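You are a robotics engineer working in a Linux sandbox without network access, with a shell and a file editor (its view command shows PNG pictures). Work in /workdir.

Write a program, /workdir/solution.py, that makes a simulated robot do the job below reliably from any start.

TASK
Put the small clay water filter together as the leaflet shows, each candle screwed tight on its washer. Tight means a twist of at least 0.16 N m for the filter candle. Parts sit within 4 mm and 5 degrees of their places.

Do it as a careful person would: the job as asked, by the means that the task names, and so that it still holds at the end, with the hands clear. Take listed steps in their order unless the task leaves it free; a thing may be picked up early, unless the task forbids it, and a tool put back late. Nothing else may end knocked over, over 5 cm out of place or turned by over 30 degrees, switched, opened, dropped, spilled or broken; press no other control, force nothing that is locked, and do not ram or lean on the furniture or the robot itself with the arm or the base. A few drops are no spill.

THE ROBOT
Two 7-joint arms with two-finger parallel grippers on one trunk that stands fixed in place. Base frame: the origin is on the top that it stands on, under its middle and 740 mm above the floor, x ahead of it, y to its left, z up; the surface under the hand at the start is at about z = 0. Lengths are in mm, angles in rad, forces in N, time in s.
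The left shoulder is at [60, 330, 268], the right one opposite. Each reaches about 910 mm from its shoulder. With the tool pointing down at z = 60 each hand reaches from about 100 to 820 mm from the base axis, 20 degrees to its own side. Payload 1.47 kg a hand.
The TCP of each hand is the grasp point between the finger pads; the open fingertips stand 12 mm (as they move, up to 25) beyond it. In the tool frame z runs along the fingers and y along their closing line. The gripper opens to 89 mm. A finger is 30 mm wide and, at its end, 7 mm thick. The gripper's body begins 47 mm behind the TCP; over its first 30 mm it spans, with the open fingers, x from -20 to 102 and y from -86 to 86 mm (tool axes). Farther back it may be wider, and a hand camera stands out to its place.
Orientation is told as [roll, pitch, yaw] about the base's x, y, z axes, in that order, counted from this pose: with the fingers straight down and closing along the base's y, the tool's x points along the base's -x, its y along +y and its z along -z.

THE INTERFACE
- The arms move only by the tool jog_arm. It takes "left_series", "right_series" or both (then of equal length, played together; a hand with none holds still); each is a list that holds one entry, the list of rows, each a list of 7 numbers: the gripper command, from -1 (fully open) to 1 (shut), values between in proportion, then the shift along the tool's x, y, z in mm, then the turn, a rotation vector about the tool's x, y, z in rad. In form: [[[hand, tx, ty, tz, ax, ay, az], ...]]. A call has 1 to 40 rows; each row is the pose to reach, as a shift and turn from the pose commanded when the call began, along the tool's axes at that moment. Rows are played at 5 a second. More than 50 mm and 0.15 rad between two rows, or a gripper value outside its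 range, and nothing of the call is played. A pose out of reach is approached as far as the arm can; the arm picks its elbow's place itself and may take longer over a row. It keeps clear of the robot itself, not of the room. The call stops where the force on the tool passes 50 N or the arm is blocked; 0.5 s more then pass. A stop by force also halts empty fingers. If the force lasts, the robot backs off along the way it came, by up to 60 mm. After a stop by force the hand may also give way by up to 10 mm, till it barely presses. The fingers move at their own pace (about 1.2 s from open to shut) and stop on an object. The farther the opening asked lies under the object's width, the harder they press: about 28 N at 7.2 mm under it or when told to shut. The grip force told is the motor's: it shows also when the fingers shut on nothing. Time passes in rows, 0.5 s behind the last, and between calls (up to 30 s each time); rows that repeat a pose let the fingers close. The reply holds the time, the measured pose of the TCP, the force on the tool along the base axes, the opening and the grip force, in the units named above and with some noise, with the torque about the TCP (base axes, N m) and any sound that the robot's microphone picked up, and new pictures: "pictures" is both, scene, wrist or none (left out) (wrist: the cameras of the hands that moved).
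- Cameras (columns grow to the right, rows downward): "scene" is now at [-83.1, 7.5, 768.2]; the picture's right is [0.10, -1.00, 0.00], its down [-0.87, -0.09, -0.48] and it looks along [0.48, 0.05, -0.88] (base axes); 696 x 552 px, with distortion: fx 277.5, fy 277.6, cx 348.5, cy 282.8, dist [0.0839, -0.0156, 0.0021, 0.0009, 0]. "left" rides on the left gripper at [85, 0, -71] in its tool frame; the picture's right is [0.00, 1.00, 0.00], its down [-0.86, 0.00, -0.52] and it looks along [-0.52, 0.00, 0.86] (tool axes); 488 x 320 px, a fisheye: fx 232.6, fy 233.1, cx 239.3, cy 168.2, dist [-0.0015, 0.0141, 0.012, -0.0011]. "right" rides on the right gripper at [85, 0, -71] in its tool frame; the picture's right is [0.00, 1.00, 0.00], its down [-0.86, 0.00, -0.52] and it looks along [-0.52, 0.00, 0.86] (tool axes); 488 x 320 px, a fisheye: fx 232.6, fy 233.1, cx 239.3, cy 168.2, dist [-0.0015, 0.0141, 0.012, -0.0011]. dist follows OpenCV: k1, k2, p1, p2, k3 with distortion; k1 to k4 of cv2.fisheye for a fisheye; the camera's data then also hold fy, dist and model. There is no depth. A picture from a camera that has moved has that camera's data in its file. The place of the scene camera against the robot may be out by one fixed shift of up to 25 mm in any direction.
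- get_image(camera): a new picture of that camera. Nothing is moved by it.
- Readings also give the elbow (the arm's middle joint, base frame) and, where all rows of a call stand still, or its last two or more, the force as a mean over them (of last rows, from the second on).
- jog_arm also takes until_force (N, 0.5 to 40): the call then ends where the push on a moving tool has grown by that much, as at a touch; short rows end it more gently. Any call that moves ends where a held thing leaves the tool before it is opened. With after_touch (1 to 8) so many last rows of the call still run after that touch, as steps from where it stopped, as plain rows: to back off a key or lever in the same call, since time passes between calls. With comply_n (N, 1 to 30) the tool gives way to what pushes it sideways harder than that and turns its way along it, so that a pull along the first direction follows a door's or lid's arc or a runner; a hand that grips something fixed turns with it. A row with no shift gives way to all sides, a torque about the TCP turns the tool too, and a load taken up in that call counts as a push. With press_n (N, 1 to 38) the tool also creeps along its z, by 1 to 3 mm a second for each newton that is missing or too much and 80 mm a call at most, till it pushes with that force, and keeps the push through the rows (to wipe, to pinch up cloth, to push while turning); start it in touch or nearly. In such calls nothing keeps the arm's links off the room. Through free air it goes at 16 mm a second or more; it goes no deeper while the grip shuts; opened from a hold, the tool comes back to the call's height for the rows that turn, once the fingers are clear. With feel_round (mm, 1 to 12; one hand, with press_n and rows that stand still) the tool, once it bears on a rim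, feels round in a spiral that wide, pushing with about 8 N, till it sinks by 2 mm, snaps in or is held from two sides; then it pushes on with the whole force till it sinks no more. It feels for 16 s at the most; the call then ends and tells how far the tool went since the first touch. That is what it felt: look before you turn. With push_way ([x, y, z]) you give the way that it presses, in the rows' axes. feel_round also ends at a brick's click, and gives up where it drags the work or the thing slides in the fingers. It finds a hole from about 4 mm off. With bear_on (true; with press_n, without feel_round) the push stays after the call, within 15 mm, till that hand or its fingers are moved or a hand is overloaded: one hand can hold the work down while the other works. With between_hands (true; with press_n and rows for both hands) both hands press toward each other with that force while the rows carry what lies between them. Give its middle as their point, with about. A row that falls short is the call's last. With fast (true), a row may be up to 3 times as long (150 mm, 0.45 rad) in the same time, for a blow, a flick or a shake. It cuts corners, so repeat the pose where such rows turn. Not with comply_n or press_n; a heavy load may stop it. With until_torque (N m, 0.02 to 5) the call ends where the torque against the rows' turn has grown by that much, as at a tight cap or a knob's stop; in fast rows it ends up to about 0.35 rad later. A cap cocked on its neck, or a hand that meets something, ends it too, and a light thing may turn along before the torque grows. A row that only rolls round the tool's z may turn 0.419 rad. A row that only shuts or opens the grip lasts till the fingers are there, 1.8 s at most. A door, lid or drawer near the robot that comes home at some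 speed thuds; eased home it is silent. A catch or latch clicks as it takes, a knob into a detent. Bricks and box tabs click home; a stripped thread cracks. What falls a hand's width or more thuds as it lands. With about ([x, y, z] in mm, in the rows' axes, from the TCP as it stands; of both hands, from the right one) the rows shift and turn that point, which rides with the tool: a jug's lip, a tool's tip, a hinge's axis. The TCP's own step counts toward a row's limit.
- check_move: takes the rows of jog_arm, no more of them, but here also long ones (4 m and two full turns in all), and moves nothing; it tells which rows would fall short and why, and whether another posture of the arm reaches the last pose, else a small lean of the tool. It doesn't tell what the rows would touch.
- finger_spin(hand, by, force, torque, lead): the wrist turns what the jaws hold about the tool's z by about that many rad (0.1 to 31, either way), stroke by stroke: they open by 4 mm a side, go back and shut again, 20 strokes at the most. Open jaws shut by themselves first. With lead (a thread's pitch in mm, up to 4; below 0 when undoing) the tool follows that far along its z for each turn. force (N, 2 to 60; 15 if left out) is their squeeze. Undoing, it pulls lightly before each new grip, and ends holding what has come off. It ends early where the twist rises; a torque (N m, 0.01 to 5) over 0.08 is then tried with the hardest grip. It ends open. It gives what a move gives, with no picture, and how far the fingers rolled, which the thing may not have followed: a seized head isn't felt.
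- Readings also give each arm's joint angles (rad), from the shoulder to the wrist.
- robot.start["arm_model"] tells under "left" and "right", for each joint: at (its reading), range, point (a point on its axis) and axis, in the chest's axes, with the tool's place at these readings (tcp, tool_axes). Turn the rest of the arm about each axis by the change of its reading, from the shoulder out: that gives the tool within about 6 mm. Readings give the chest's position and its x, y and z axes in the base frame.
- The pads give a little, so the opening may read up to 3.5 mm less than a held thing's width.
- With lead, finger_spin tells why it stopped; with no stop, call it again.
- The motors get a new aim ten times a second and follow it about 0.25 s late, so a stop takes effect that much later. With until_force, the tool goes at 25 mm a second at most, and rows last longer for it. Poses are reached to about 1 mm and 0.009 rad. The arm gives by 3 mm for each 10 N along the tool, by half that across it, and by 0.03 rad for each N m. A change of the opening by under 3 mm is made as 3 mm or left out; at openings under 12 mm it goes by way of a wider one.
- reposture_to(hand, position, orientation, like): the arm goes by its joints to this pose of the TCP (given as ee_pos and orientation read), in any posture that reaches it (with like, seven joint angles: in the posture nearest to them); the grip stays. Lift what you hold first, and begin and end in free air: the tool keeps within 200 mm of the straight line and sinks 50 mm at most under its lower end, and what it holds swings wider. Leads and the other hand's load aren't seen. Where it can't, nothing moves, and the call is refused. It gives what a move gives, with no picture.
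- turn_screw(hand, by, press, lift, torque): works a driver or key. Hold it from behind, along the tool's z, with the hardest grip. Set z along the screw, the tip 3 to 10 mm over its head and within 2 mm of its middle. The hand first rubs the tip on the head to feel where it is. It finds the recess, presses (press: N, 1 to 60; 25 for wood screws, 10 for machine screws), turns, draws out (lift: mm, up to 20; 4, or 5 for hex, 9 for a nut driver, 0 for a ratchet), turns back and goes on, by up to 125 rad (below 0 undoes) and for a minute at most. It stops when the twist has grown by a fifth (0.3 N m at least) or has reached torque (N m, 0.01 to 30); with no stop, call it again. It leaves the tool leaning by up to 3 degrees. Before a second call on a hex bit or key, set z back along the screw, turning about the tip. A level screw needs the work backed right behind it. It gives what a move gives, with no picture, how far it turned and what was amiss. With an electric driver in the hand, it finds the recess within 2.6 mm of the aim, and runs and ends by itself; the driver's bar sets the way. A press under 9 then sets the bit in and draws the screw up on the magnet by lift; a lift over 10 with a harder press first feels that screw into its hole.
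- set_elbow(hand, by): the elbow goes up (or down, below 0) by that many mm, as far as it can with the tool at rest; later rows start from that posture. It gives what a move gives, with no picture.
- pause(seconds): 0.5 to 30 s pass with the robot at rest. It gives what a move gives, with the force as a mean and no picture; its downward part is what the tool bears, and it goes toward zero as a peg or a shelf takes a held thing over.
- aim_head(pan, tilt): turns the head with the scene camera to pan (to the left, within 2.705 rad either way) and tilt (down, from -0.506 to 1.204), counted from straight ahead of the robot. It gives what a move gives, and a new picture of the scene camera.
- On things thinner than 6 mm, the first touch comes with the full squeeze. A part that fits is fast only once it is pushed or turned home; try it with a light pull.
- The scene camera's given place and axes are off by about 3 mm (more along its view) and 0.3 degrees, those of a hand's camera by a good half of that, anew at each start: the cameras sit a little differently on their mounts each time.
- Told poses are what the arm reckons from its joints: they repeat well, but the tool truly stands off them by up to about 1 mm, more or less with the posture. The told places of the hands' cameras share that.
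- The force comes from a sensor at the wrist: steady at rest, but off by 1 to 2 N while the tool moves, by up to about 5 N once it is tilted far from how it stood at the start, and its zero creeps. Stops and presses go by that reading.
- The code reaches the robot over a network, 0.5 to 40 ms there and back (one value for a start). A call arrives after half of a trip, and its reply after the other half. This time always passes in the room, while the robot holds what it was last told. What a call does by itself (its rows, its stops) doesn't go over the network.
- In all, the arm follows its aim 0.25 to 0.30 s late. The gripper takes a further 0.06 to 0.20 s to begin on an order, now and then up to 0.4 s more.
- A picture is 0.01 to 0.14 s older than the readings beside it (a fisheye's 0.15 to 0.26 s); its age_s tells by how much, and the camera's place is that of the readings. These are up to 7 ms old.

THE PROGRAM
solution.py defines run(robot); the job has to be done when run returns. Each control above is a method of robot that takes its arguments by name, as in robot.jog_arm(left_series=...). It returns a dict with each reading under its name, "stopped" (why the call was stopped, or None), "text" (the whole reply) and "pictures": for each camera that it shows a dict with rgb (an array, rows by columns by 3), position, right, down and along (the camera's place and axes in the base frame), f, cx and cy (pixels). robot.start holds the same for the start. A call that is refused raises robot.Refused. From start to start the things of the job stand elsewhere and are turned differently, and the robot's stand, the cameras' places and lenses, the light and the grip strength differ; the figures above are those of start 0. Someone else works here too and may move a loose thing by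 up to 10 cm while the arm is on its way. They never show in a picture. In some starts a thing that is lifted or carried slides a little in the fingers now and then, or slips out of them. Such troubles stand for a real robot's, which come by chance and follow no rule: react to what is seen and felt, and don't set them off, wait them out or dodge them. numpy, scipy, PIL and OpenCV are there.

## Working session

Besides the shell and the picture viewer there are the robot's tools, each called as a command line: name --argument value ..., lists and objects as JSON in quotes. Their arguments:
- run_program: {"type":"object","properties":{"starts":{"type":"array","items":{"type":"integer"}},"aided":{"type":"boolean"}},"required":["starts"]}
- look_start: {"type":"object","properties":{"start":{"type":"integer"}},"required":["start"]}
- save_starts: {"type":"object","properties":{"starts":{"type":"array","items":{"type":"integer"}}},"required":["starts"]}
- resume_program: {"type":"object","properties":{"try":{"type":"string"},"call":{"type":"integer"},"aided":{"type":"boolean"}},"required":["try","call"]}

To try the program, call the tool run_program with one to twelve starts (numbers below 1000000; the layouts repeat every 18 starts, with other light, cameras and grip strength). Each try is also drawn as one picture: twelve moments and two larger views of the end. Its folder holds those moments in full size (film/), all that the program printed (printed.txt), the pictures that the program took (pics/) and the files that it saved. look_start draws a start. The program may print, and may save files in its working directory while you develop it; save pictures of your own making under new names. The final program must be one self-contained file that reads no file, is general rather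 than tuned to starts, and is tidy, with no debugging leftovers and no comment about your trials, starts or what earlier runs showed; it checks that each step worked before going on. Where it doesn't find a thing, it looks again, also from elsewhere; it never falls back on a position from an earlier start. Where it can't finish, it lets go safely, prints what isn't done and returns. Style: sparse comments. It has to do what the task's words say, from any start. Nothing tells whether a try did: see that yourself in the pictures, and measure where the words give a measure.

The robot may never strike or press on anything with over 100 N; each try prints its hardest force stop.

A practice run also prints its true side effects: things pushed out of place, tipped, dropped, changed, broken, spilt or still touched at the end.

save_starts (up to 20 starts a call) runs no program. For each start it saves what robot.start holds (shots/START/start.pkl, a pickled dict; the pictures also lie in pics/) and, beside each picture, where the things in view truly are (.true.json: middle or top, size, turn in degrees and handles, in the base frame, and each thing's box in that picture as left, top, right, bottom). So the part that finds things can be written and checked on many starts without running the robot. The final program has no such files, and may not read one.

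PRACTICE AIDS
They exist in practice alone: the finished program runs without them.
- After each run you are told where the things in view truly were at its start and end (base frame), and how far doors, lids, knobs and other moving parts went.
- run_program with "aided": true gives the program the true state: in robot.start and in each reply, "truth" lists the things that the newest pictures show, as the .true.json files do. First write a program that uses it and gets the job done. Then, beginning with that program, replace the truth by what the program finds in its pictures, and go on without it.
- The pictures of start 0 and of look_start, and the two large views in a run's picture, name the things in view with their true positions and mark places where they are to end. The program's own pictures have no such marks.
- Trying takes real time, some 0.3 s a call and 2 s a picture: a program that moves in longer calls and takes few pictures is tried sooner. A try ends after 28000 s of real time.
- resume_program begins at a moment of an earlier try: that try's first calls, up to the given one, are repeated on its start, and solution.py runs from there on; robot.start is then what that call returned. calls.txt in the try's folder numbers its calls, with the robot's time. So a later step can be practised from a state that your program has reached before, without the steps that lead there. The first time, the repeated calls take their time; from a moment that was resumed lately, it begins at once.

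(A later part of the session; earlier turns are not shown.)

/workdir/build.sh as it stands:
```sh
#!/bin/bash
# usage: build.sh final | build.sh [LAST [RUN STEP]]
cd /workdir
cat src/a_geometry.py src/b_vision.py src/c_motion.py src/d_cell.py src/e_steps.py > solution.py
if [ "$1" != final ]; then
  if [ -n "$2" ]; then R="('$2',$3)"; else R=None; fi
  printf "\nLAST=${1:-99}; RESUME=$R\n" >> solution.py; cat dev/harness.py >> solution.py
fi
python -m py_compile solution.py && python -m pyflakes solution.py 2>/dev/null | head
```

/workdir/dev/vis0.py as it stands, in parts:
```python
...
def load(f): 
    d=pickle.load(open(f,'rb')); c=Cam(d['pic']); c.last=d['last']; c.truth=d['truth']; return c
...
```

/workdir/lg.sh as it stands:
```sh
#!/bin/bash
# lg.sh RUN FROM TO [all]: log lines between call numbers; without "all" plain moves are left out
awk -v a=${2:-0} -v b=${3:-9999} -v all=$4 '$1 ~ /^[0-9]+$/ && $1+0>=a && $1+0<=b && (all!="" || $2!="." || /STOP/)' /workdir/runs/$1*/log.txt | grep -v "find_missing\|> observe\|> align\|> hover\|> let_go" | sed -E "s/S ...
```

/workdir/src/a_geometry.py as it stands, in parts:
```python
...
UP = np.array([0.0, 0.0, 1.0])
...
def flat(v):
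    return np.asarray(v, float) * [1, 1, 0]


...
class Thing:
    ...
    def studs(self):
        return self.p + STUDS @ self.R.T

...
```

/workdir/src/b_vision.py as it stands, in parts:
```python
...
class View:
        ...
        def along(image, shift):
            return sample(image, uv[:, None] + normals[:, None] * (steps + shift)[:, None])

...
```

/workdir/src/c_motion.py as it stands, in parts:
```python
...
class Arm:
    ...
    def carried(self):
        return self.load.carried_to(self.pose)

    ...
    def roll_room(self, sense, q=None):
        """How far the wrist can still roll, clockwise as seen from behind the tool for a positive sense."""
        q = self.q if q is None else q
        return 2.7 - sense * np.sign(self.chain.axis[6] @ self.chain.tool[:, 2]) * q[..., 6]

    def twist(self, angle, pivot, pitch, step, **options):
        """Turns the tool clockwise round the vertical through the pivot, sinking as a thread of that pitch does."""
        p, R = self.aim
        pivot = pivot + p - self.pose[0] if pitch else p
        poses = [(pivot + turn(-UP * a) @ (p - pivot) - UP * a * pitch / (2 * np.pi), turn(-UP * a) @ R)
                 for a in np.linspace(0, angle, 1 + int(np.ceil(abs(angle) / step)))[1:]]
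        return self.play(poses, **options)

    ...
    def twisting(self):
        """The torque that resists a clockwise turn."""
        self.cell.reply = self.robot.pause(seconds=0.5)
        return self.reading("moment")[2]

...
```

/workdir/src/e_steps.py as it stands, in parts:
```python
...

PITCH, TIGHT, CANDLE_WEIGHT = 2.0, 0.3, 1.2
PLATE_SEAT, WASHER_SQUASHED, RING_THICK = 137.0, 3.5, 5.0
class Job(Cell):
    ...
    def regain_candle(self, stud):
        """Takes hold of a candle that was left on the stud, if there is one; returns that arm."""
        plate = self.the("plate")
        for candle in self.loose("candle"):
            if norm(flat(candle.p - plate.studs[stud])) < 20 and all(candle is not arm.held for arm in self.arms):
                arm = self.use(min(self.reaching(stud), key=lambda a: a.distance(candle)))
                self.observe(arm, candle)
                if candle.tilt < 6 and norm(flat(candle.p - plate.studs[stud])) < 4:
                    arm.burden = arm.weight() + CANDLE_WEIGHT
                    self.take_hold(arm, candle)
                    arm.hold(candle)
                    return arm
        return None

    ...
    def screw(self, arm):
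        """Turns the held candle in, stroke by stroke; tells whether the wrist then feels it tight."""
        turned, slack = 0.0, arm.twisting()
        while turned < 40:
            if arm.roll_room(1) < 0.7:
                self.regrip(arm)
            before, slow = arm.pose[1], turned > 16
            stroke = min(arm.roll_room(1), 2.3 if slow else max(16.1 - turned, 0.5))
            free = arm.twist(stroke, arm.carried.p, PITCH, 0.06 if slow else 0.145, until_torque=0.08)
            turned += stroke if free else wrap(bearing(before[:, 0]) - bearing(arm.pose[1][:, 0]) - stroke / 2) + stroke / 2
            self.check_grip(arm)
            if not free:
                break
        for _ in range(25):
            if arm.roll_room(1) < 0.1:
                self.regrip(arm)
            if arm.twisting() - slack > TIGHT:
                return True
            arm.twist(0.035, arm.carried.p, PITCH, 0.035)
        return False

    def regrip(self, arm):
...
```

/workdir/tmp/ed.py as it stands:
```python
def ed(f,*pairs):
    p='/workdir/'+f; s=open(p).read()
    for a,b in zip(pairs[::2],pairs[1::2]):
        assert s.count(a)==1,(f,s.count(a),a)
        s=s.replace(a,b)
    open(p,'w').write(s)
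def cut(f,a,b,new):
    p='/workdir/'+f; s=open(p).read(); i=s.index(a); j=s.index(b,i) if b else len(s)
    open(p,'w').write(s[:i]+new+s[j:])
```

```bash
cd /workdir && python - <<'E'
import pickle,glob
for f in ['runs/034_start2/v046.pkl','runs/034_start2/v047.pkl']:
    d=pickle.load(open(f,'rb'))
    print(f[-8:],[(x['name'],x['centre'],x['tilt'],x['yaw']) for x in d['truth'] if 'centre' in x and x['centre'][2]>80 and 'leaf' not in x['name']])
E
for r in 034_start2 034_start9 033_start0 032_start0 029_start3; do echo $r; awk '/> screw/{printf "\n"} /= twisting/{printf "%s ",$4}' runs/$r/log.txt; echo; done;  W=140 ./lg.sh 034_start9 327 350 all | grep -v 'twisting' | head -30
```

```text
v046.pkl [('candle plate', [456.0, 170.0, 164.0], 0, 124.0), ('rubber washer', [420.0, 146.0, 163.0], 0, 165.0), ('rubber washer', [453.0, 212.0, 163.0], 0, 165.0), ('rubber washer', [494.0, 151.0, 163.0], 0, 135.0), ('filter candle', [494.0, 152.0, 322.0], 0, -176.0), ('lower clay pot', [486.0, 170.0, 85.0], 0, 90.0)]
v047.pkl [('candle plate', [475.0, 191.0, 164.0], 0, 82.0), ('rubber washer', [433.0, 198.0, 163.0], 0, 123.0), ('rubber washer', [501.0, 224.0, 163.0], 0, 123.0), ('rubber washer', [491.0, 152.0, 163.0], 0, 93.0), ('filter candle', [491.0, 152.0, 210.0], 0, 89.0), ('lower clay pot', [502.0, 179.0, 85.0], 0, 65.0)]
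034_start2

0.010 -0.020 0.080 0.140 0.190 0.220 0.230 0.240 0.300 0.300 0.240 0.210 0.190 0.200 0.180 0.140 0.160 0.170 0.220 0.170 0.120 0.100 0.180 0.110 0.180 0.200 
034_start9

0.010 0.030 0.030 0.150 0.190 0.230 0.280 0.290 0.300 0.320 
0.010 -0.030 0.090 0.130 0.190 0.240 0.240 0.330 
0.010 -0.070 0.090 0.110 0.080 0.150 0.180 0.260 0.310 0.320 
033_start0

0.010 -0.010 0.070 0.100 0.130 0.180 0.210 0.240 0.220 0.260 0.300 0.320 
0.020 -0.050 0.110 0.120 0.140 0.190 0.220 0.250 0.250 0.340 
032_start0

0.010 0.000 0.030 0.180 0.220 0.240 0.250 0.310 0.330 
029_start3

-0.010 -0.010 0.030 0.200 0.170 0.210 0.260 0.270 0.340 
0.010 -0.060 0.090 0.120 0.160 0.190 0.240 0.240 0.250 0.290 0.350 
0.020 -0.060 0.080 0.100 0.120 0.150 0.190 0.220 0.220 0.310 0.340 
 327 . jog r t584 [408. 107.6 295.4] w 56.0 g 0.1 F [0. 0. 0.8] Mz 0.0 q7 1.25 
 327 #### step 8 call 327 cpu 44
 327 > mount_candle 2
 328 . rep r t586 [455.9 -232.6 402.8] w 56.0 g 0.1 F [-0.1 0. 0.5] Mz 0.0 q7 0.62 
 329 . rep r t588 [280.4 -423.5 440.4] w 56.0 g 0.0 F [0. 0. 0.7] Mz 0.0 q7 -0.01 
 329 > pick L <candle [846.1 291.5 22.5] tilt 90.0>
 329 = approach [843.2 305.9 36.9] z[3.2 0.4 -9.5] x[-1. -9.9 -0.8] cost 3.1 q[0. 0.9 0. 1.1 -0.1 0.8 -1.6]
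 330 . jog l t589 [281.3 423.4 439.9] w 56.8 g 0.1 F [0.6 -0.7 -0.1] Mz 0.03 q7 -0.00 
 331 . rep l t591 [559.9 419.4 421.] w 56.8 g 0.1 F [0.7 -0.5 0.2] Mz 0.03 q7 0.03 
 332 . rep l t592 [789. 294.1 254.2] w 56.8 g 0.0 F [0.4 0.4 0.3] Mz 0.01 q7 0.06 
 334 = measure True q0.94 [v51] <candle [846.9 291.7 22.4] tilt 90.0> err[-1.1 -0.3 0.4] tt90 ty-7.0
 334 = approach [843.8 306.1 36.8] z[3.2 0.5 -9.5] x[-0.9 -9.9 -0.8] cost 3.1 q[0.1 0.9 0. 1.1 -0.1 0.8 -1.6]
 335 . rep l t596 [820.1 302.5 107.9] w 56.8 g 0.2 F [1. 0. -0.4] Mz 0.03 q7 -1.55 
 337 = measure True q0.93 [v51,v52] <candle [846.5 291.9 21.9] tilt 90.0> err[-1.5 -0.1 -0.1] tt90 ty-7.0
 338 . jog l t599 [828.7 303.9 79.5] w 56.8 g 0.0 F [0.9 0.2 0.] Mz 0.01 q7 -1.57 
 339 . jog l t601 [837.2 305.3 52.] w 56.8 g 0.0 F [0.8 -0.2 -0.9] Mz 0.03 q7 -1.57 force': 4} STOP 8
 340 . jog l t602 [821.4 302.9 102.6] w 56.8 g 0.1 F [1. -0.2 -0.1] Mz 0.02 q7 -1.56 
 340 ! pick Failed the hand met something on its way to the candle
 340 ! mount_candle Failed the hand met something on its way to the candle
 340 > recover the hand met something on its way to the 1
 340 > mount_candle 2
 340 > pick L <candle [846.5 291.9 22.5] tilt 90.0>
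 340 = approach [843.5 306.3 36.9] z[3.2 0.4 -9.5] x[-1. -9.9 -0.8] cost 3.1 q[0. 0.9 0. 1.1 -0.1 0.8 -1.6]
 341 . jog l t603 [821.4 303. 102.1] w 56.8 g 0.1 F [0.9 -0.1 -0.3] Mz 0.03 q7 -1.56 
 342 . rep l t605 [795.9 323.7 253.8] w 56.8 g 0.0 F [0.9 -0.6 -0.1] Mz 0.01 q7 -0.59 
 344 = measure False q0.00 [v53] <candle [846.5 291.9 22.5] tilt 90.0> err[16.5 -66.1 0.5] tt90 ty28.0
 344 = measure False q0.12 [v53] <candle [846.5 291.9 22.5] tilt 90.0> err[16.5 -66.1 0.5] tt90 ty28.0
 345 . rep l t607 [796.1 319.7 271.6] w 56.8 g 0.1 F [0.9 -0.3 1.1] Mz 0.01 q7 -0.57 
 348 . rep l t613 [743. 352.2 223.8] w 56.8 g 0.1 F [1.1 -0.7 -0.2] Mz 0.02 q7 2.57 
```

```bash
cd /workdir && grep -l "press_n" runs/*/solution.py; ls; ls tmp | head -80; cat notes* 2>/dev/null | head -40
```

```text
runs/005_start17/solution.py
runs/006_start17/solution.py
runs/007_start0/solution.py
runs/007_start1/solution.py
runs/007_start10/solution.py
runs/007_start13/solution.py
runs/007_start2/solution.py
runs/007_start6/solution.py
runs/008_start2/solution.py
runs/009_start2/solution.py
runs/010_start2/solution.py
runs/011_start2/solution.py
runs/012_start2/solution.py
__pycache__
build.sh
dev
lg.sh
pics
runs
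shots
solution.py
src
start0
tmp
a.py
c.py
col.py
d0.txt
d1.txt
det.py
dry.py
e1.py
ed.py
fit26.pkl
hand.py
leaf.py
lib.py
m0.png
m1.png
m2.png
mont.py
p1.py
p2.py
p3.py
p4.py
p5.py
p6.py
p7.py
prof.py
shape.py
shape2.py
show.py
sph.py
t1.py
t2.py
t3.py
t4.py
t5.py
t6.py
tr.py
v.png
v1.png
w.py
x.py
zoom.py
```

```bash
cd /workdir && for r in 010 011 012; do echo == $r; tail -45 runs/${r}_start2/solution.py | cut -c1-200 | grep -n -i "press\|twist\|spin\|torque" ; tail -30 runs/${r}_start2/printed.txt | cut -c1-170; done | head -130
```

```text
== 010
38:        roll(q7+2.5,press_n=10,until_torque=0.10);T('turn')
44:        roll(0.06,hold=2,press_n=15);T('step')
turn 130.8 [478.2, 205.4, 233.8] q7 -2.48 F [-3.7, -0.8, 9.5] Mz 0.04 pl [457.0, 170.0] 88.0 c 211.0 66.0 rel -22.0  
open 132.7 [478.1, 205.4, 233.8] q7 -2.48 F [-0.3, 0.1, 0.1] Mz 0.0 pl [457.0, 170.0] 88.0 c 211.0 66.0 rel -22.0  
shut 137.7 [477.5, 206.7, 227.8] q7 2.484 F [0.0, -0.1, 0.3] Mz -0.03 pl [457.0, 170.0] 88.0 c 211.0 66.0 rel -22.0  
turn 140.2 [479.4, 206.2, 227.1] q7 0.522 F [-3.1, 1.6, 1.3] Mz -0.16 pl [457.0, 169.0] 90.0 c 210.0 -46.0 rel -136.0 stopped in row 6 (left hand): the torque grew by the
step 141.3 [481.0, 206.6, 226.6] q7 0.466 F [-6.9, 2.7, 15.6] Mz 0.12 pl [457.0, 170.0] 88.0 c 210.0 -49.0 rel -137.0  
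step 142.4 [481.7, 206.4, 225.9] q7 0.415 F [-6.1, 2.6, 15.3] Mz 0.13 pl [457.0, 170.0] 88.0 c 210.0 -49.0 rel -137.0  
step 143.6 [482.0, 206.4, 225.6] q7 0.356 F [-3.9, 2.5, 14.5] Mz 0.23 pl [457.0, 171.0] 87.0 c 210.0 -52.0 rel -139.0  
step 144.7 [482.7, 205.9, 225.2] q7 0.295 F [-3.3, 0.9, 15.5] Mz 0.26 pl [457.0, 171.0] 86.0 c 210.0 -54.0 rel -140.0  
step 145.9 [482.9, 205.7, 224.8] q7 0.241 F [-3.4, 0.8, 15.6] Mz 0.33 pl [456.0, 172.0] 84.0 c 210.0 -57.0 rel -141.0  
step 147.0 [482.9, 205.1, 224.4] q7 0.178 F [-1.9, -0.8, 15.1] Mz 0.36 pl [455.0, 172.0] 82.0 c 210.0 -59.0 rel -141.0  
step 148.2 [483.4, 204.3, 223.8] q7 0.124 F [-2.0, -0.8, 14.7] Mz 0.47 pl [455.0, 172.0] 81.0 c 210.0 -61.0 rel -142.0  
step 149.3 [483.7, 203.3, 223.3] q7 0.07 F [-0.4, -2.3, 12.9] Mz 0.44 pl [454.0, 172.0] 80.0 c 210.0 -63.0 rel -143.0  
step 150.4 [483.8, 203.2, 222.3] q7 0.0 F [0.1, -3.4, 14.0] Mz 0.41 pl [454.0, 172.0] 80.0 c 210.0 -63.0 rel -143.0  
step 151.6 [484.1, 203.1, 221.4] q7 -0.061 F [0.0, -3.4, 13.6] Mz 0.31 pl [454.0, 172.0] 80.0 c 210.0 -63.0 rel -143.0  
step 152.7 [483.8, 203.0, 220.4] q7 -0.124 F [-0.1, -3.5, 13.9] Mz 0.28 pl [454.0, 172.0] 80.0 c 210.0 -63.0 rel -143.0  
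step 153.9 [483.8, 202.6, 219.5] q7 -0.18 F [-0.3, -3.2, 14.0] Mz 0.17 pl [454.0, 172.0] 80.0 c 210.0 -63.0 rel -143.0  
step 155.0 [483.5, 202.6, 218.3] q7 -0.243 F [0.4, -3.6, 13.9] Mz 0.28 pl [454.0, 172.0] 80.0 c 210.0 -64.0 rel -144.0  
step 156.2 [483.5, 202.5, 217.6] q7 -0.293 F [-0.4, -3.8, 14.5] Mz 0.42 pl [454.0, 172.0] 80.0 c 210.0 -64.0 rel -144.0  
step 157.3 [483.0, 202.6, 216.6] q7 -0.358 F [-2.5, -4.3, 14.9] Mz 0.39 pl [454.0, 172.0] 79.0 c 210.0 -64.0 rel -143.0  
step 158.5 [483.4, 202.4, 215.5] q7 -0.419 F [-2.3, -4.2, 15.4] Mz 0.28 pl [454.0, 172.0] 79.0 c 210.0 -64.0 rel -143.0  
step 159.6 [483.2, 202.4, 214.7] q7 -0.476 F [-1.0, -4.9, 13.0] Mz 0.37 pl [454.0, 172.0] 79.0 c 210.0 -64.0 rel -143.0  
step 160.8 [482.9, 202.3, 213.6] q7 -0.541 F [-1.3, -4.7, 13.2] Mz 0.23 pl [454.0, 172.0] 79.0 c 210.0 -64.0 rel -143.0  
step 161.9 [482.6, 202.3, 212.8] q7 -0.606 F [-2.1, -4.0, 13.7] Mz 0.18 pl [454.0, 172.0] 79.0 c 210.0 -64.0 rel -143.0  
step 163.0 [482.7, 202.4, 212.0] q7 -0.656 F [-1.9, -4.1, 14.4] Mz 0.34 pl [454.0, 172.0] 79.0 c 210.0 -65.0 rel -144.0  
step 164.2 [483.1, 202.2, 211.1] q7 -0.717 F [-2.1, -4.0, 15.0] Mz 0.41 pl [455.0, 172.0] 79.0 c 210.0 -66.0 rel -145.0  
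step 165.3 [483.2, 202.0, 210.6] q7 -0.775 F [-2.2, -3.6, 15.2] Mz 0.4 pl [455.0, 172.0] 78.0 c 210.0 -66.0 rel -144.0  
step 166.5 [482.9, 202.6, 209.3] q7 -0.838 F [-1.4, -3.6, 13.7] Mz 0.4 pl [455.0, 172.0] 78.0 c 210.0 -67.0 rel -145.0  
step 167.6 [483.0, 202.2, 208.9] q7 -0.894 F [-2.0, -4.3, 15.4] Mz 0.59 pl [454.0, 172.0] 77.0 c 210.0 -67.0 rel -144.0  
step 168.8 [483.3, 201.8, 208.8] q7 -0.948 F [-0.6, -6.5, 14.8] Mz 0.62 pl [454.0, 173.0] 76.0 c 210.0 -69.0 rel -145.0  
step 169.9 [483.2, 201.5, 208.9] q7 -1.007 F [-0.4, -6.6, 14.8] Mz 0.49 pl [453.0, 173.0] 74.0 c 210.0 -71.0 rel -145.0  
== 011
19:        roll(a,dz=a/np.pi,until_torque=0.08);T('turn')
shut [477.4, 206.8, 250.9] F [-0.2, 0.2, 0.0] Mz 0.02 pl [454.0, 171.0] 86.0 c 211.0 rel -19.0  
turn [477.7, 206.2, 250.0] F [0.0, 0.5, -0.3] Mz 0.01 pl [457.0, 170.0] 90.0 c 210.0 rel -139.0 stopped in row 16 (left hand): 
step [478.1, 205.3, 250.3] F [-0.8, -0.5, 0.6] Mz 0.01 pl [455.0, 169.0] 88.0 c 211.0 rel -139.0  
step [478.0, 205.5, 250.2] F [-0.1, 0.1, -0.2] Mz 0.01 pl [454.0, 171.0] 86.0 c 210.0 rel -140.0  
step [478.4, 205.2, 250.5] F [1.4, -2.2, -0.2] Mz 0.18 pl [453.0, 171.0] 84.0 c 211.0 rel -139.0  
step [478.7, 204.8, 250.7] F [2.0, -2.1, -0.4] Mz 0.21 pl [453.0, 171.0] 82.0 c 211.0 rel -139.0  
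step [479.0, 204.3, 250.7] F [2.2, -2.9, 0.1] Mz 0.24 pl [453.0, 171.0] 81.0 c 211.0 rel -140.0  
step [479.1, 204.3, 251.0] F [2.0, -3.0, 0.5] Mz 0.28 pl [453.0, 171.0] 80.0 c 211.0 rel -141.0  
step [479.4, 204.3, 251.5] F [2.9, -3.6, 0.0] Mz 0.28 pl [453.0, 171.0] 79.0 c 212.0 rel -141.0  
step [479.2, 203.9, 252.2] F [3.7, -4.0, 0.8] Mz 0.32 pl [453.0, 171.0] 77.0 c 213.0 rel -141.0  
open [479.3, 203.9, 252.1] F [-0.1, 0.2, 0.0] Mz -0.01 pl [454.0, 172.0] 78.0 c 210.0 rel -141.0  
 [478.2, 205.3, 329.4] F [-0.2, 0.1, -0.3] Mz 0.0 pl [454.0, 172.0] 78.0 c 210.0 rel -141.0  
r 177.5 [573.9, -89.5, 119.2] [   0.2   -0.1 -179.8] F [-0.1, 0.3, -0.3] M [-0.04, 0.01, -0.01] w 25.5 0.1  
r 179.1 [575.9, -89.2, 43.5] [   0.1    0.1 -179.8] F [0.2, 0.1, 0.6] M [-0.02, 0.04, -0.01] w 25.5 0.1  
r 181.0 [575.9, -89.1, 43.5] [   0.1    0.1 -179.8] F [-0.05, 0.56, 0.56] M [-0.03, 0.04, -0.01] w 11.7 14.4  
r 182.5 [576.3, -89.1, 93.6] [   0.1    0.1 -179.8] F [-0.44, 0.23, 0.2] M [-0.05, -0.04, -0.01] w 11.7 14.6  
   T sealing ring [576.0, -16.0, 73.0] 90.0 0 [70.0, 75.0]
r 185.1 [481.0, -200.0, 330.4] [   0.2    0.1 -179.8] F [-0.51, 0.3, 0.27] M [-0.06, 0.03, -0.02] w 11.7 14.0  
   T sealing ring [481.0, -127.0, 309.0] 90.0 0 [307.0, 312.0]
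r 195.7 [456.9, 95.2, 311.0] [   0.2    0.1 -179.9] F [0.0, 0.2, -0.3] M [-0.03, 0.01, -0.01] w 11.7 14.9  
r 196.8 [454.5, 95.6, 279.9] [   0.1    0.1 -179.8] F [-0.02, 0.67, -0.61] M [-0.04, -0.03, 0.0] w 11.7 14.9  
   T candle plate [454.0, 172.0, 164.0] 78.0 0 [149.0, 179.0]
   T sealing ring [454.0, 169.0, 259.0] 90.0 0 [256.0, 261.0]
r 200.9 [454.0, 95.3, 204.2] [   0.2    0.1 -179.8] F [-0.2, -0.1, 1.3] M [-0.12, 0.03, -0.02] w 11.7 14.6 stopped in row 18 (right hand): the force on the tool changed b
   T candle plate [454.0, 172.0, 164.0] 79.0 0 [149.0, 179.0]
   T sealing ring [454.0, 168.0, 183.0] 90.0 0 [180.0, 186.0]
r 202.5 [454.0, 95.3, 204.2] [   0.2    0.1 -179.8] F [-0.04, 0.37, 0.4] M [-0.07, -0.02, -0.01] w 22.0 0.1  
r 203.4 [454.0, 95.5, 284.0] [   0.     0.  -179.9] F [0.0, 0.3, -0.6] M [-0.05, 0.03, -0.01] w 22.0 0.1  
   T candle plate [454.0, 172.0, 164.0] 79.0 0 [149.0, 179.0]
   T sealing ring [454.0, 169.0, 174.0] 90.0 8 [160.0, 189.0]
== 012
r 207.5 [454.2, 85.5, 205.6] [   0.     0.  -179.9] F [-0.35, 0.14, 0.11] M [-0.02, -0.05, 0.0] w 0.0 17.7  
   T candle plate [454.0, 172.0, 164.0] 79.0 0 [149.0, 179.0]
   T sealing ring [455.0, 170.0, 164.0] 90.0 0 [161.0, 166.0]
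l 222.0 [485.0, 502.3, 122.0] [  0.2  -0.1 179.9] F [-0.2, 0.0, 0.2] M [0.0, -0.01, 0.0] w 40.0 0.0  
l 223.8 [484.9, 499.4, 121.7] [  1.3  -0.2 180. ] F [-0.33, -2.84, 0.69] M [-0.56, 0.07, 0.08] w 11.7 21.7  
   T upper clay pot [485.0, 579.0, 71.0] -95.0 0 [12.0, 130.0]
l 225.8 [485.0, 502.1, 161.9] [   0.3    0.1 -180. ] F [-0.18, 0.08, -6.36] M [-0.54, -0.03, -0.01] w 9.9 21.7  
   T upper clay pot [485.0, 585.0, 117.0] -95.0 4 [52.0, 182.0]
l 228.1 [485.2, 501.6, 392.1] [  0.2  -0.1 180. ] F [-0.54, 0.04, -5.96] M [-0.58, -0.04, -0.01] w 7.7 21.6  
l 231.7 [519.8, 329.1, 398.6] [-0.1 -0.4 90.4] F [-0.24, 0.13, -6.68] M [-0.06, 0.53, 0.0] w 7.7 22.0  
   T upper clay pot [605.0, 330.0, 361.0] 175.0 9 [287.0, 434.0]
   T upper clay pot [605.0, 330.0, 361.0] 175.0 9 [288.0, 434.0]
l 240.9 [456.3, 245.7, 399.1] [ 0.  -0.2 90. ] F [-0.6, 0.4, -6.7] M [-0.06, 0.5, 0.0] w 7.7 21.7  
l 243.2 [530.4, 171.8, 400.6] [-0.1 -0.2 90. ] F [0.06, 0.02, -6.32] M [0.0, 0.54, 0.0] w 7.7 22.2  
   T candle plate [454.0, 172.0, 164.0] 79.0 0 [149.0, 179.0]
   T sealing ring [455.0, 170.0, 164.0] 90.0 0 [161.0, 166.0]
   T upper clay pot [616.0, 172.0, 362.0] 175.0 9 [289.0, 435.0]
```

```bash
cd /workdir && cat > tmp/e1.py <<'E'
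import sys; sys.path.insert(0,'tmp')
from ed import *
ed('src/e_steps.py','''        for _ in range(25):
            if arm.roll_room(1) < 0.1:
                self.regrip(arm)
            if arm.twisting() - slack > TIGHT:
                return True
            arm.twist(0.035, arm.carried.p, PITCH, 0.035)
        return False
''','''        return self.tighten(arm, slack)

    def tighten(self, arm, slack):
        """Small turns under a light push, which keeps the pot from turning along."""
        if arm.roll_room(1) < 0.35:
            self.regrip(arm)
        peak = 0.0
        for step in range(14):
            arm.aim = arm.aim[0] - UP * (0.3 if step else 1.3), arm.aim[1]
            arm.twist(0.04, arm.carried.p, PITCH, 0.04)
            peak = max(peak, arm.twisting() - slack)
            if peak > (TIGHT if step < 8 else TIGHT_ENOUGH):
                return True
        return False
''','PITCH, TIGHT, CANDLE_WEIGHT = 2.0, 0.3, 1.2','PITCH, TIGHT, TIGHT_ENOUGH, CANDLE_WEIGHT = 2.0, 0.255, 0.2, 1.2',
'''            if norm(flat(candle.p - plate.studs[stud])) < 20 and all(candle is not arm.held for arm in self.arms):
''','''            if norm(flat(candle.p - plate.studs[stud])) < 25 and all(candle is not arm.held for arm in self.arms):
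''','''                if candle.tilt < 6 and norm(flat(candle.p - plate.studs[stud])) < 4:''','''                if candle.tilt < 6 and norm(flat(candle.p - plate.studs[stud])) < 25:''')
E
python tmp/e1.py && ./build.sh 12 034_start2 6
```

```text
(no output)
```

resume_program --try "034_start2" --call 165 --aided true

```text
start 2: the program ran to its end; ended at 840 s after 329 calls; force stops 0; side effects: filter seal is still touched; picture: runs/035_start2/film.png
truly, at the start (base frame, mm): candle plate middle [435.0, -170.0, 27.0], turned 90.0 degrees; rubber washer middle [620.0, -242.0, 21.0], turned 90.0 degrees; rubber washer middle [620.0, -186.0, 21.0], turned 90.0 degrees; rubber washer middle [620.0, -130.0, 21.0], turned 90.0 degrees; sealing ring middle [575.0, -15.0, 23.0], turned 90.0 degrees; upper clay pot middle [485.0, 578.0, 71.0], turned -95.0 degrees; clay lid middle [575.0, 355.0, 35.0], turned 90.0 degrees; filter candle middle [615.0, 570.0, 58.0], turned 90.0 degrees; filter candle middle [653.0, 654.0, 27.0], turned 166.0 degrees; filter candle middle [273.0, 212.0, 23.0], turned 160.0 degrees; lower clay pot middle [486.0, 170.0, 85.0], turned 90.0 degrees; filter leaflet middle [230.0, 460.0, 133.0], turned 90.0 degrees; filter board middle [505.0, 170.0, 10.0], turned 90.0 degrees
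truly, at the end (base frame, mm): candle plate middle [456.0, 171.0, 164.0], turned 89.0 degrees; sealing ring middle [456.0, 170.0, 203.0], turned 152.0 degrees; upper clay pot middle [485.0, 578.0, 71.0], turned -95.0 degrees; clay lid middle [575.0, 355.0, 35.0], turned 90.0 degrees; filter candle middle [477.0, 134.0, 210.0], turned 97.0 degrees; filter candle middle [414.0, 172.0, 210.0], turned -172.0 degrees; filter candle middle [477.0, 207.0, 210.0], turned -81.0 degrees; lower clay pot middle [486.0, 170.0, 85.0], turned 89.0 degrees; filter board middle [505.0, 170.0, 10.0], turned 90.0 degrees; filter leaflet middle [237.0, 471.0, 133.0], turned 92.0 degrees
the candle slipped out of the hand; trying again
can't make out the candle in the hand; trying again
the ring met something on its way down; trying again
the ring met something on its way down; trying again
the ring met something on its way down; trying again
^^^^
RuntimeError: dev budget
```

```bash
cd /workdir; cat > tw.sh <<'E'
#!/bin/bash
for r in "$@"; do echo -n $r; awk '/> screw/{printf "\n  "} /= twisting/{printf "%s ",substr($4,1,length($4)-1)}' /workdir/runs/$r/log.txt; echo; done
E
chmod +x tw.sh; ./tw.sh 035_start2; grep '####\| ! ' runs/035_start2/log.txt | cut -c1-150;  W=170 ./lg.sh 035_start2 215 300 | grep -v 'twisting' | head -70
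```

```text
035_start2
  -0.01 0.11 0.16 0.19 0.24 0.21 0.22 0.24 0.27 
  0.01 0.07 0.09 0.13 0.15 0.27 
  -0.02 0.05 0.10 0.09 0.17 0.19 0.30 
 165 #### step 6 call 165 cpu 1
 178  ! pick Failed the candle slipped out of the hand
 178 ! mount_candle Failed the candle slipped out of the hand
 241 #### step 7 call 241 cpu 5
 326 #### step 8 call 326 cpu 12
 360  ! check_load Askew can't make out the candle in the hand
 360 ! mount_candle Askew can't make out the candle in the hand
 427 #### step 9 call 427 cpu 20
 447 #### step 10 call 447 cpu 23
 471  ! align Failed the ring met something on its way down
 471 ! place_ring Failed the ring met something on its way down
 484  ! align Failed the ring met something on its way down
 484 ! place_ring Failed the ring met something on its way down
 494  ! align Failed the ring met something on its way down
 494 ! place_ring Failed the ring met something on its way down
 495  #### end cpu 28
 223 . jog l t365 [493.4 150.4 246.4] w 43.6 g 21.6 F [0. -0.1 0.] Mz 0.03 q7 -1.27 torque': 0.08} STOP 21
 241 #### step 7 call 241 cpu 5
 241 > mount_candle 1
 242 > pick R <candle [275. 211.5 26.7] tilt 90.1>
 242 = approach [281.6 219.1 41.3] z[-0.7 4.2 -9.1] x[-4.1 -8.4 -3.6] cost 4.6 q[1.1 0.3 0. 2.1 0.6 0.4 2.6]
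 247 = measure True q0.93 [v47] <candle [273.4 212.2 26.4] tilt 90.2> err[0.4 0.2 3.4] tt92 ty160.0
 247 = approach [266.8 195.5 37.3] z[0.4 1. -9.9] x[3.6 9.3 1.1] cost 7.9 q[1.2 0.4 0. 2. 0. 0.7 -0.]
 250 = measure True q0.82 [v47,v48] <candle [273.4 212.3 25.7] tilt 90.4> err[0.4 0.3 2.7] tt92 ty160.0
 254 > set_aside R
 254 = approach [405.4 -103.8 48.3] z[1. 0.5 -9.9] x[8.6 5. 1.1] cost 0.7 q[0.6 -0.1 0. 2.5 -0. 0.6 0.1]
 259 = check_load q0.76/0.76 v49 mid [16.3 0.1 12.2] axis [-57.1 -0.2 -4.4] err[0.1 -0.3 -0.1] tt92 ty122.0
 261 . jog r t414 [406. -103.6 44.6] w 43.1 g 21.4 F [0.1 0.3 -0.1] Mz -0.02 q7 0.02 force': 3} STOP 7
 261 = lower True off [-0.1 0. -0.5]
 263 > pick R <candle [421. -95. 34.5] tilt 90.0>
 263 = approach [434.1 -87.4 45.5] z[0. 0. -10.] x[8.7 5. 0.] cost 0.5 q[0.6 0.1 0. 2.3 -0. 0.8 0.1]
 267 = measure True q0.92 [v50] <candle [421.7 -94.5 34.5] tilt 90.0> err[0.7 0.5 0.5] tt90 ty120.0
 267 = approach [434.9 -86.9 45.5] z[0. 0. -10.] x[8.7 5. 0.] cost 0.5 q[0.6 0.1 0. 2.3 -0. 0.8 0.1]
 270 = measure True q0.92 [v50,v51] <candle [421.6 -94.5 34.7] tilt 90.0> err[0.6 0.5 0.7] tt90 ty120.0
 274 > hand_over R
 277 = check_load q0.83/0.83 v52 mid [-16.5 0.1 12.6] axis [-57.3 -0.4 1.1] err[0.3 0.9 0.8] tt47 ty-25.0
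 278 = approach [440.6 19. 325.8] z[-0. -7.2 -6.9] x[-0. 6.9 -7.2] cost 0.0 q[0.3 -0.3 0. 2.1 0.9 1.2 1.5]
 288 = measure True q0.92 [v53] <plate [456.5 171.2 164.] tilt 0.0> err[-0.5 0.2 0.] tt0 ty115.0 yaw -34.4 [1]
 288 = approach [459.7 213.7 254.4] z[-0. -0. -10.] x[-5. 8.7 -0.] cost 0.0 q[0.3 -0.2 0. 1.9 0. 1.5 2.4]
 292 = check_load q0.69/0.69 v54 mid [-0.3 0.1 35.4] axis [0.5 0.3 -57.3] err[-0.2 -0.4 -0.4] tt1 ty-5.0
 292 = measure True q0.94 [v53,v54] <plate [456.5 171.3 164.] tilt 0.0> err[-0.5 0.3 0.] tt0 ty115.0 yaw -34.5 [1, 2]
 293 = weight 1.30
 295 . jog l t466 [459.5 213.7 251.9] w 43.1 g 21.4 F [0.2 0.4 -2.3] Mz 0.01 q7 2.37 force': 1.5} STOP 18
 295 = lower True off [-0.4 0.2 -0.2]
 295 > screw L
```

View /workdir/runs/035_start2/film.png

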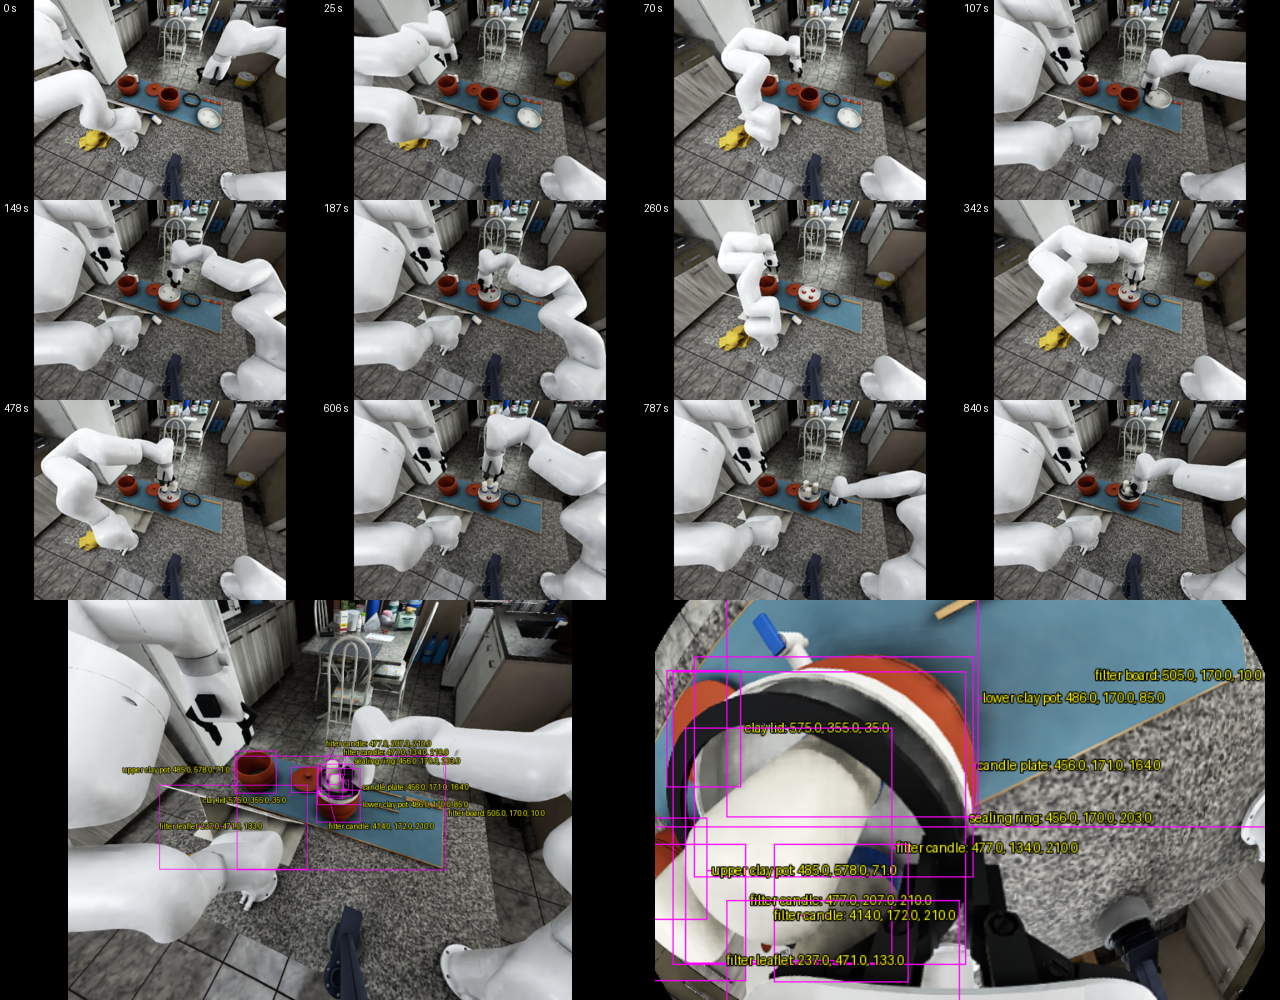

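```bash
cd /workdir && W=170 ./lg.sh 035_start2 326 372 all | head -75; echo; W=170 ./lg.sh 035_start2 447 486 all | grep -v '= measure\|observe' | tail -32; python - <<'E'
import pickle,glob
last=None
for f in sorted(glob.glob('/workdir/runs/035_start2/v*.pkl')):
    d=pickle.load(open(f,'rb'))
    c=[(x['centre'],x['yaw']) for x in d['truth'] if 'leaflet' in x['name'] and 'centre' in x]
    if c and c!=last: print(f[-8:],c,d['leaflet']); last=c
E
```

```text
 326 . jog l t558 [462.4 212. 296.6] w 56.1 g 0.0 F [-0.2 0.3 -0.2] Mz -0.01 q7 -1.51 
 326 #### step 8 call 326 cpu 12
 326 > mount_candle 2
 326 > pick L <candle [651.7 653.3 27.5] tilt 97.7>
 326 = approach [647.5 638.8 40.5] z[0. 0. -10.] x[2.7 9.6 0.] cost 0.0 q[-0.5 0.8 0. 1.2 -0. 1.1 0.8]
 327 . jog l t559 [462.4 212. 296.4] w 56.1 g 0.1 F [-0.3 0.1 -0.3] Mz -0.01 q7 -1.51 
 328 . rep l t562 [568.8 383.8 377.7] w 56.1 g 0.1 F [0.4 0.5 -1.] Mz -0.04 q7 -0.74 
 329 . rep l t563 [597.7 620.4 183.9] w 56.1 g 0.0 F [-0.3 0.2 -1.2] Mz -0.01 q7 0.03 
 331 = measure True q0.94 [v55] <candle [651.6 654.1 27.3] tilt 97.8> err[-1.4 -0.9 0.3] tt100 ty166.0
 331 = approach [647.1 638.4 40.3] z[0.3 1.1 -9.9] x[2.8 9.6 1.1] cost 0.4 q[-0.5 0.7 0. 1.4 -0.1 1. 0.9]
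 332 . rep l t567 [645.1 630.6 115.3] w 56.1 g 0.0 F [-0.5 0.5 -0.2] Mz -0.02 q7 0.88 
 334 = measure True q0.93 [v55,v56] <candle [651.9 654.1 27.] tilt 97.9> err[-1.1 -0.9 0.] tt100 ty166.0
 335 . jog l t569 [645.5 634. 84.6] w 56.1 g 0.0 F [-0.3 0.5 -0.5] Mz -0.01 q7 0.88 
 336 . jog l t571 [648. 638.5 39.8] w 56.1 g 0.1 F [-0.3 0.1 -0.3] Mz -0.01 q7 0.88 force': 4} 
 337 . jog l t573 [647.6 638.3 40.] w 43.6 g 21.7 F [-0.4 0.1 -0.5] Mz -0.01 q7 0.88 
 338 . jog l t574 [647.5 638. 70.4] w 43.6 g 21.6 F [-0.4 0.3 -1.8] Mz -0.01 q7 0.87 
 338 > hand_over L
 339 . rep l t576 [815.8 306.7 261.6] w 43.6 g 21.4 F [0.5 2. -2.9] Mz -0.26 q7 0.95 
 340 . REFUSED STOP reposture_to it found no way there; nothing moved [439.5 -51.8 296.8] [0.3 0.3 0. 1.9 -1.9 -1. 1.1] from [array([-0. , 0.6, -0. , 1.6, -0.9, -0.1, 0.9
 341 . rep l t578 [688.2 55.3 303.9] w 43.1 g 20.8 F [1.4 1.4 -1.9] Mz -0.26 q7 1.02 
 342 . rep l t579 [439. -52.3 296.8] w 43.1 g 20.8 F [0.7 0.6 -0.8] Mz -0.08 q7 1.13 
 344 = check_load q0.59/0.59 v57 mid [12.3 -0.2 13.1] axis [55.6 -0.4 14.] err[0. 1.4 0.5] tt49 ty-7.0
 345 . jog r t582 [281.3 -423. 440.] w 66.0 g 0.1 F [-0.2 0.1 -0.4] Mz -0.02 q7 0.01 
 345 = approach [440.2 -94.2 325.1] z[-0.1 7.1 -7.1] x[2.6 -6.8 -6.9] cost 0.1 q[0.1 -0.3 0. 2.2 0.8 1.3 1.2]
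 346 . rep r t584 [441. -136.5 367.6] w 66.0 g 0.1 F [0.2 -2.5 -2.6] Mz 0.02 q7 1.18 
 347 . jog r t587 [439.7 -93.8 324.9] w 66.0 g 0.0 F [0. -2.3 -2.4] Mz 0.0 q7 1.16 force': 4} 
 348 . jog r t589 [439.7 -94.3 324.9] w 44.0 g 21.3 F [-1.5 -3.5 -2.3] Mz -0.01 q7 1.16 
 349 . jog l t590 [440. -51.9 296.6] w 66.4 g 0.0 F [0.5 0.3 0.9] Mz -0.07 q7 1.13 
 350 . jog l t592 [437.9 -0.2 327.6] w 66.4 g 0.0 F [0.6 0.3 0.5] Mz -0.08 q7 1.17 
 351 . rep l t594 [672.8 218.2 509.1] w 66.4 g 0.0 F [0.5 2.4 -2.1] Mz -0.35 q7 0.77 
 352 . rep l t596 [536.2 506.2 521.7] w 66.4 g 0.1 F [-0.7 1.7 -2.3] Mz -0.21 q7 0.39 
 353 . rep l t597 [281.3 423.5 440.1] w 66.4 g 0.1 F [0. 0. -0.4] Mz 0.0 q7 -0.01 
 354 . rep r t600 [337.4 107.7 288.] w 44.0 g 21.9 F [-0.8 -1.4 -1.4] Mz 0.05 q7 0.85 
 356 = measure True q0.92 [v58] <plate [453. 170.9 164.] tilt 0.0> err[0. 0.9 0.] tt0 ty106.0 yaw -44.3 [2]
 356 = approach [412.3 160.5 254.7] z[-0. -0. -10.] x[-10. 0.1 0.] cost 0.0 q[0.9 0.5 0. 0.9 -0. 1.7 -2.2]
 357 . rep r t604 [405.6 142.3 335.6] w 44.0 g 21.2 F [-1.1 -0.2 -1.8] Mz -0.03 q7 -0.67 
 358 . rep r t606 [412.3 160.3 356.9] w 44.0 g 21.8 F [-0.6 0.4 -0.9] Mz -0.03 q7 -2.18 
 360 ! check_load Askew can't make out the candle in the hand
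 360 ! mount_candle Askew can't make out the candle in the hand
 360 > recover can't make out the candle in the hand 1
 360 > set_aside R
 360 = approach [421.2 -93.9 95.2] z[-0. -0. -10.] x[-9.6 2.7 0.] cost 0.2 q[0.6 -0. 0. 2.3 -0. 0.9 -2.3]
 361 . rep r t610 [457.8 50.6 333.] w 44.0 g 21.6 F [-0.5 0.4 -0.6] Mz -0.02 q7 -2.25 
 362 . rep r t611 [421.2 -94.1 151.8] w 43.6 g 21.3 F [-0.6 0.1 -1.2] Mz -0.02 q7 -2.29 
 364 = check_load q0.67/0.67 v60 mid [-0.4 -0.6 36.6] axis [1. -0.1 -57.3] err[1.7 -0.7 -1.1] tt4 ty-133.0
 365 . jog r t615 [421.4 -94.1 103.8] w 43.6 g 20.5 F [-0.7 0.4 -1.] Mz -0.01 q7 -2.32 force': 5} 
 366 . jog r t617 [421.6 -94. 93.4] w 43.6 g 21.0 F [-0.4 0.4 0.6] Mz 0.0 q7 -2.32 force': 3} STOP 7
 366 = lower True off [0.1 0.3 -0.5]
 367 . jog r t618 [421.6 -94. 93.3] w 56.1 g 0.1 F [-0.4 0.3 0.1] Mz -0.01 q7 -2.32 
 368 . jog r t620 [422.6 -95.1 153.9] w 56.1 g 0.1 F [-0.7 0.5 -0.1] Mz -0.02 q7 -2.31 
 368 > mount_candle 2
 368 > pick R <candle [421.2 -94.7 57.2] tilt 0.0>
 368 = approach [421.2 -94.7 92.] z[0. 0. -10.] x[-9.7 2.6 0.] cost 0.0 q[0.6 -0.1 0. 2.3 -0. 0.9 -2.3]
 369 . jog r t620 [422.6 -94.9 153.7] w 56.1 g 0.0 F [-0.6 0.3 -0.3] Mz -0.03 q7 -2.31 
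 370 . rep r t622 [450.4 -147.2 210.5] w 56.1 g 0.0 F [-0.5 0.3 -0.4] Mz -0.03 q7 -1.91 
 372 = measure True q0.89 [v61] <candle [421.3 -94.8 57.1] tilt 0.0> err[0.3 0.2 -0.9] tt0 ty-135.0
 372 = approach [421.3 -94.8 91.9] z[0. 0. -10.] x[-8.7 5. 0.] cost 0.0 q[0.6 -0.1 0. 2.3 -0. 0.9 -2.]

 457 . jog r t787 [501.2 -14.2 42.9] w 31.9 g 0.1 F [-1. -0.1 0.4] Mz -0.01 q7 2.19 force': 4} 
 458 . jog r t788 [501.2 -14.2 42.8] w 11.7 g 14.8 F [-0.9 0.2 0.7] Mz -0.02 q7 2.19 
 459 . jog r t790 [501.1 -14.1 72.4] w 11.7 g 14.0 F [-0.9 0.7 -0.2] Mz -0.03 q7 2.19 
 460 . rep r t792 [501.5 -13.5 312.6] w 11.7 g 22.1 F [-0.9 0.3 0.] Mz -0.02 q7 2.19 
 461 . rep r t794 [441.4 172. 338.1] w 11.7 g 21.2 F [-0.6 0.8 0.] Mz -0.01 q7 0.93 
 463 = approach [418.2 106.5 209.8] z[0. -0. -10.] x[8.6 -5. 0.] cost 0.0 q[0.9 0.3 0. 1.4 -0. 1.4 1.4]
 464 . rep r t797 [418.4 106.3 300.1] w 11.7 g 21.5 F [-0.7 0.6 0.] Mz -0.02 q7 1.41 
 466 = check_load q0.95/0.95 v72 mid [0. -73.7 20.4] axis [0.5 0.3 -57.3] err[0.2 0.5 -0.4] tt0 ty150.0
 467 . jog r t803 [418.1 106.5 208.] w 11.7 g 22.2 F [-1.1 0.4 -0.1] Mz -0.01 q7 1.42 force': 5} 
 469 = check_load q0.84/0.84 v73 mid [0.9 -73.6 17.3] axis [0.4 -0.7 -57.3] err[-0.1 0.6 -0.3] tt2 ty152.0
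 470 . jog r t805 [418.2 106.6 206.5] w 11.7 g 22.4 F [-1. 0.3 0.2] Mz -0.02 q7 1.42 force': 5} STOP 3
 471 . jog r t806 [418.7 106.7 217.] w 11.7 g 22.2 F [-0.7 0.5 0.1] Mz -0.03 q7 1.42 
 471 ! align Failed the ring met something on its way down
 471 ! place_ring Failed the ring met something on its way down
 471 > recover the ring met something on its way down 1
 472 . jog r t808 [418.4 106.7 276.7] w 11.7 g 22.0 F [-0.9 0.6 0.1] Mz -0.02 q7 1.42 
 472 > place_ring
 473 . rep r t809 [418.2 106.9 346.2] w 11.7 g 21.7 F [-1.1 0.7 0.3] Mz -0.02 q7 1.42 
 474 . rep r t812 [427.3 124.3 345.9] w 11.7 g 22.2 F [-1.4 0.4 -0.4] Mz -0.02 q7 -0.15 
 476 = approach [417.3 107.4 204.6] z[0.1 0.1 -10.] x[8.6 -5. 0.1] cost 0.1 q[0.9 0.3 0. 1.5 -0. 1.4 1.4]
 477 . rep r t816 [417.5 107.1 294.3] w 11.7 g 21.9 F [-1. 0.1 0.1] Mz -0.01 q7 1.41 
 479 = check_load q0.92/0.92 v75 mid [0.7 -74.2 18.3] axis [0.2 -0.5 -57.3] err[0.4 1.3 -0.9] tt1 ty152.0
 480 . jog r t821 [417.3 106.9 205.4] w 11.7 g 22.4 F [-1.2 0.3 1.4] Mz 0.01 q7 1.41 force': 5} 
 482 = check_load q0.82/0.82 v76 mid [1. -73.6 17.3] axis [0.5 -0.7 -57.3] err[-0.1 0.4 0.1] tt1 ty152.0
 483 . jog r t824 [418.1 107.5 205.5] w 11.7 g 22.3 F [-0.4 1. 1.5] Mz -0.01 q7 1.41 force': 5} STOP 2
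 484 . jog r t825 [417.3 106.9 214.5] w 11.7 g 22.3 F [-1.4 0.7 0.] Mz -0.02 q7 1.41 
 484 ! align Failed the ring met something on its way down
 484 ! place_ring Failed the ring met something on its way down
 484 > recover the ring met something on its way down 2
 485 . jog r t826 [417.8 107. 275.1] w 11.7 g 22.1 F [-0.9 0.3 -0.3] Mz -0.02 q7 1.41 
 485 > place_ring
 486 . rep r t827 [417.7 107.6 345.1] w 11.7 g 22.0 F [-0.9 0.7 -0.2] Mz -0.01 q7 1.41 
v041.pkl [([230.0, 460.0, 133.0], 90.0)] (array([170.99996948, 462.66663615,  -0.        ]), np.float64(-1.2246467991473532e-16))
v049.pkl [([237.0, 471.0, 133.0], 92.0)] (array([170.99996948, 462.66663615,  -0.        ]), np.float64(-1.2246467991473532e-16))
```

```bash
cd /workdir && W=170 ./lg.sh 035_start2 242 257 all | grep ' \. '; cat tmp/zoom.py | head -30; python - <<'E'
import pickle,cv2,numpy as np
ims=[pickle.load(open(f'/workdir/runs/035_start2/v{n:03d}.pkl','rb'))['pic']['rgb'][...,::-1] for n in (47,48,59,54)]
cv2.imwrite('/workdir/tmp/v.png',cv2.resize(np.vstack([np.hstack(ims[:2]),np.hstack(ims[2:])]),None,fx=1.2,fy=1.2))
E
```

```text
 242 . rep l t385 [281. 424.2 439.9] w 55.7 g 0.1 F [0.1 0.2 -0.1] Mz -0.01 q7 -0.01 
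 243 . jog r t386 [281.3 -423. 440.1] w 56.8 g 0.1 F [-0.1 0. 0.1] Mz -0.01 q7 0.01 
 244 . rep r t389 [444.8 -162.4 334.3] w 56.8 g 0.0 F [0. -0.7 -0.6] Mz 0.0 q7 -0.29 
 245 . rep r t391 [275.6 153.8 182.8] w 56.8 g 0.0 F [-0.2 -0.1 -1.2] Mz -0.01 q7 -0.58 
 248 . rep r t394 [263.7 188.1 111.9] w 56.8 g 0.1 F [0.1 0.4 -0.3] Mz -0.01 q7 0.01 
 251 . jog r t397 [265. 191.2 78.7] w 56.8 g 0.0 F [0.1 0.4 0.1] Mz -0.02 q7 0.01 
 252 . jog r t399 [266.6 195.7 33.1] w 56.8 g 0.1 F [-0.4 0.1 -0.5] Mz -0.02 q7 0.02 force': 4} 
 253 . jog r t401 [266.7 195.7 33.3] w 43.1 g 21.2 F [0. -0.1 -0.3] Mz -0.01 q7 0.02 
 254 . jog r t403 [266.5 195.5 153.2] w 43.1 g 22.1 F [-0.3 0.5 -1.6] Mz -0.02 q7 0.02 
 255 . rep r t404 [266.3 194.8 222.6] w 43.1 g 21.8 F [-0.1 0.1 -1.5] Mz -0.03 q7 0.01 
 256 . rep r t406 [348.4 22.6 225.4] w 43.1 g 21.4 F [0. 0.1 -2.1] Mz -0.02 q7 0.05 
 257 . rep r t408 [404.7 -103.5 104.9] w 43.1 g 21.6 F [-0.2 0.2 -1.4] Mz -0.03 q7 0.09 
import sys; sys.path.insert(0,'/workdir/tmp')
from lib import *
# zoom.py RUN scale box cols n[r]...  : crop round the load (or kind given as n:kind)
D=sys.argv[1]; sc=float(sys.argv[2]); box=int(sys.argv[3]); ims=[]
for a in sys.argv[5:]:
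    a,_,kind=a.partition(':'); v=loadn(D,int(a.rstrip('r')))
    t=[x for x in v.things if x.kind==kind.replace('_',' ')] if kind else [v.carried]
    t=min(t,key=lambda x:degrees_between(x.middle-v.camera()[0],v.camera()[1][:,2]))
    im=draw(v,[t] if not a.endswith('r') else [],v.things,sc)
    u=(v.project(t.middle)*sc).astype(int); x=int(np.clip(u[0]-box//2,0,im.shape[1]-box)); y=int(np.clip(u[1]-box//2,0,im.shape[0]-box)); ims.append(im[y:y+box,x:x+box])
sheet(ims,int(sys.argv[4]))
```

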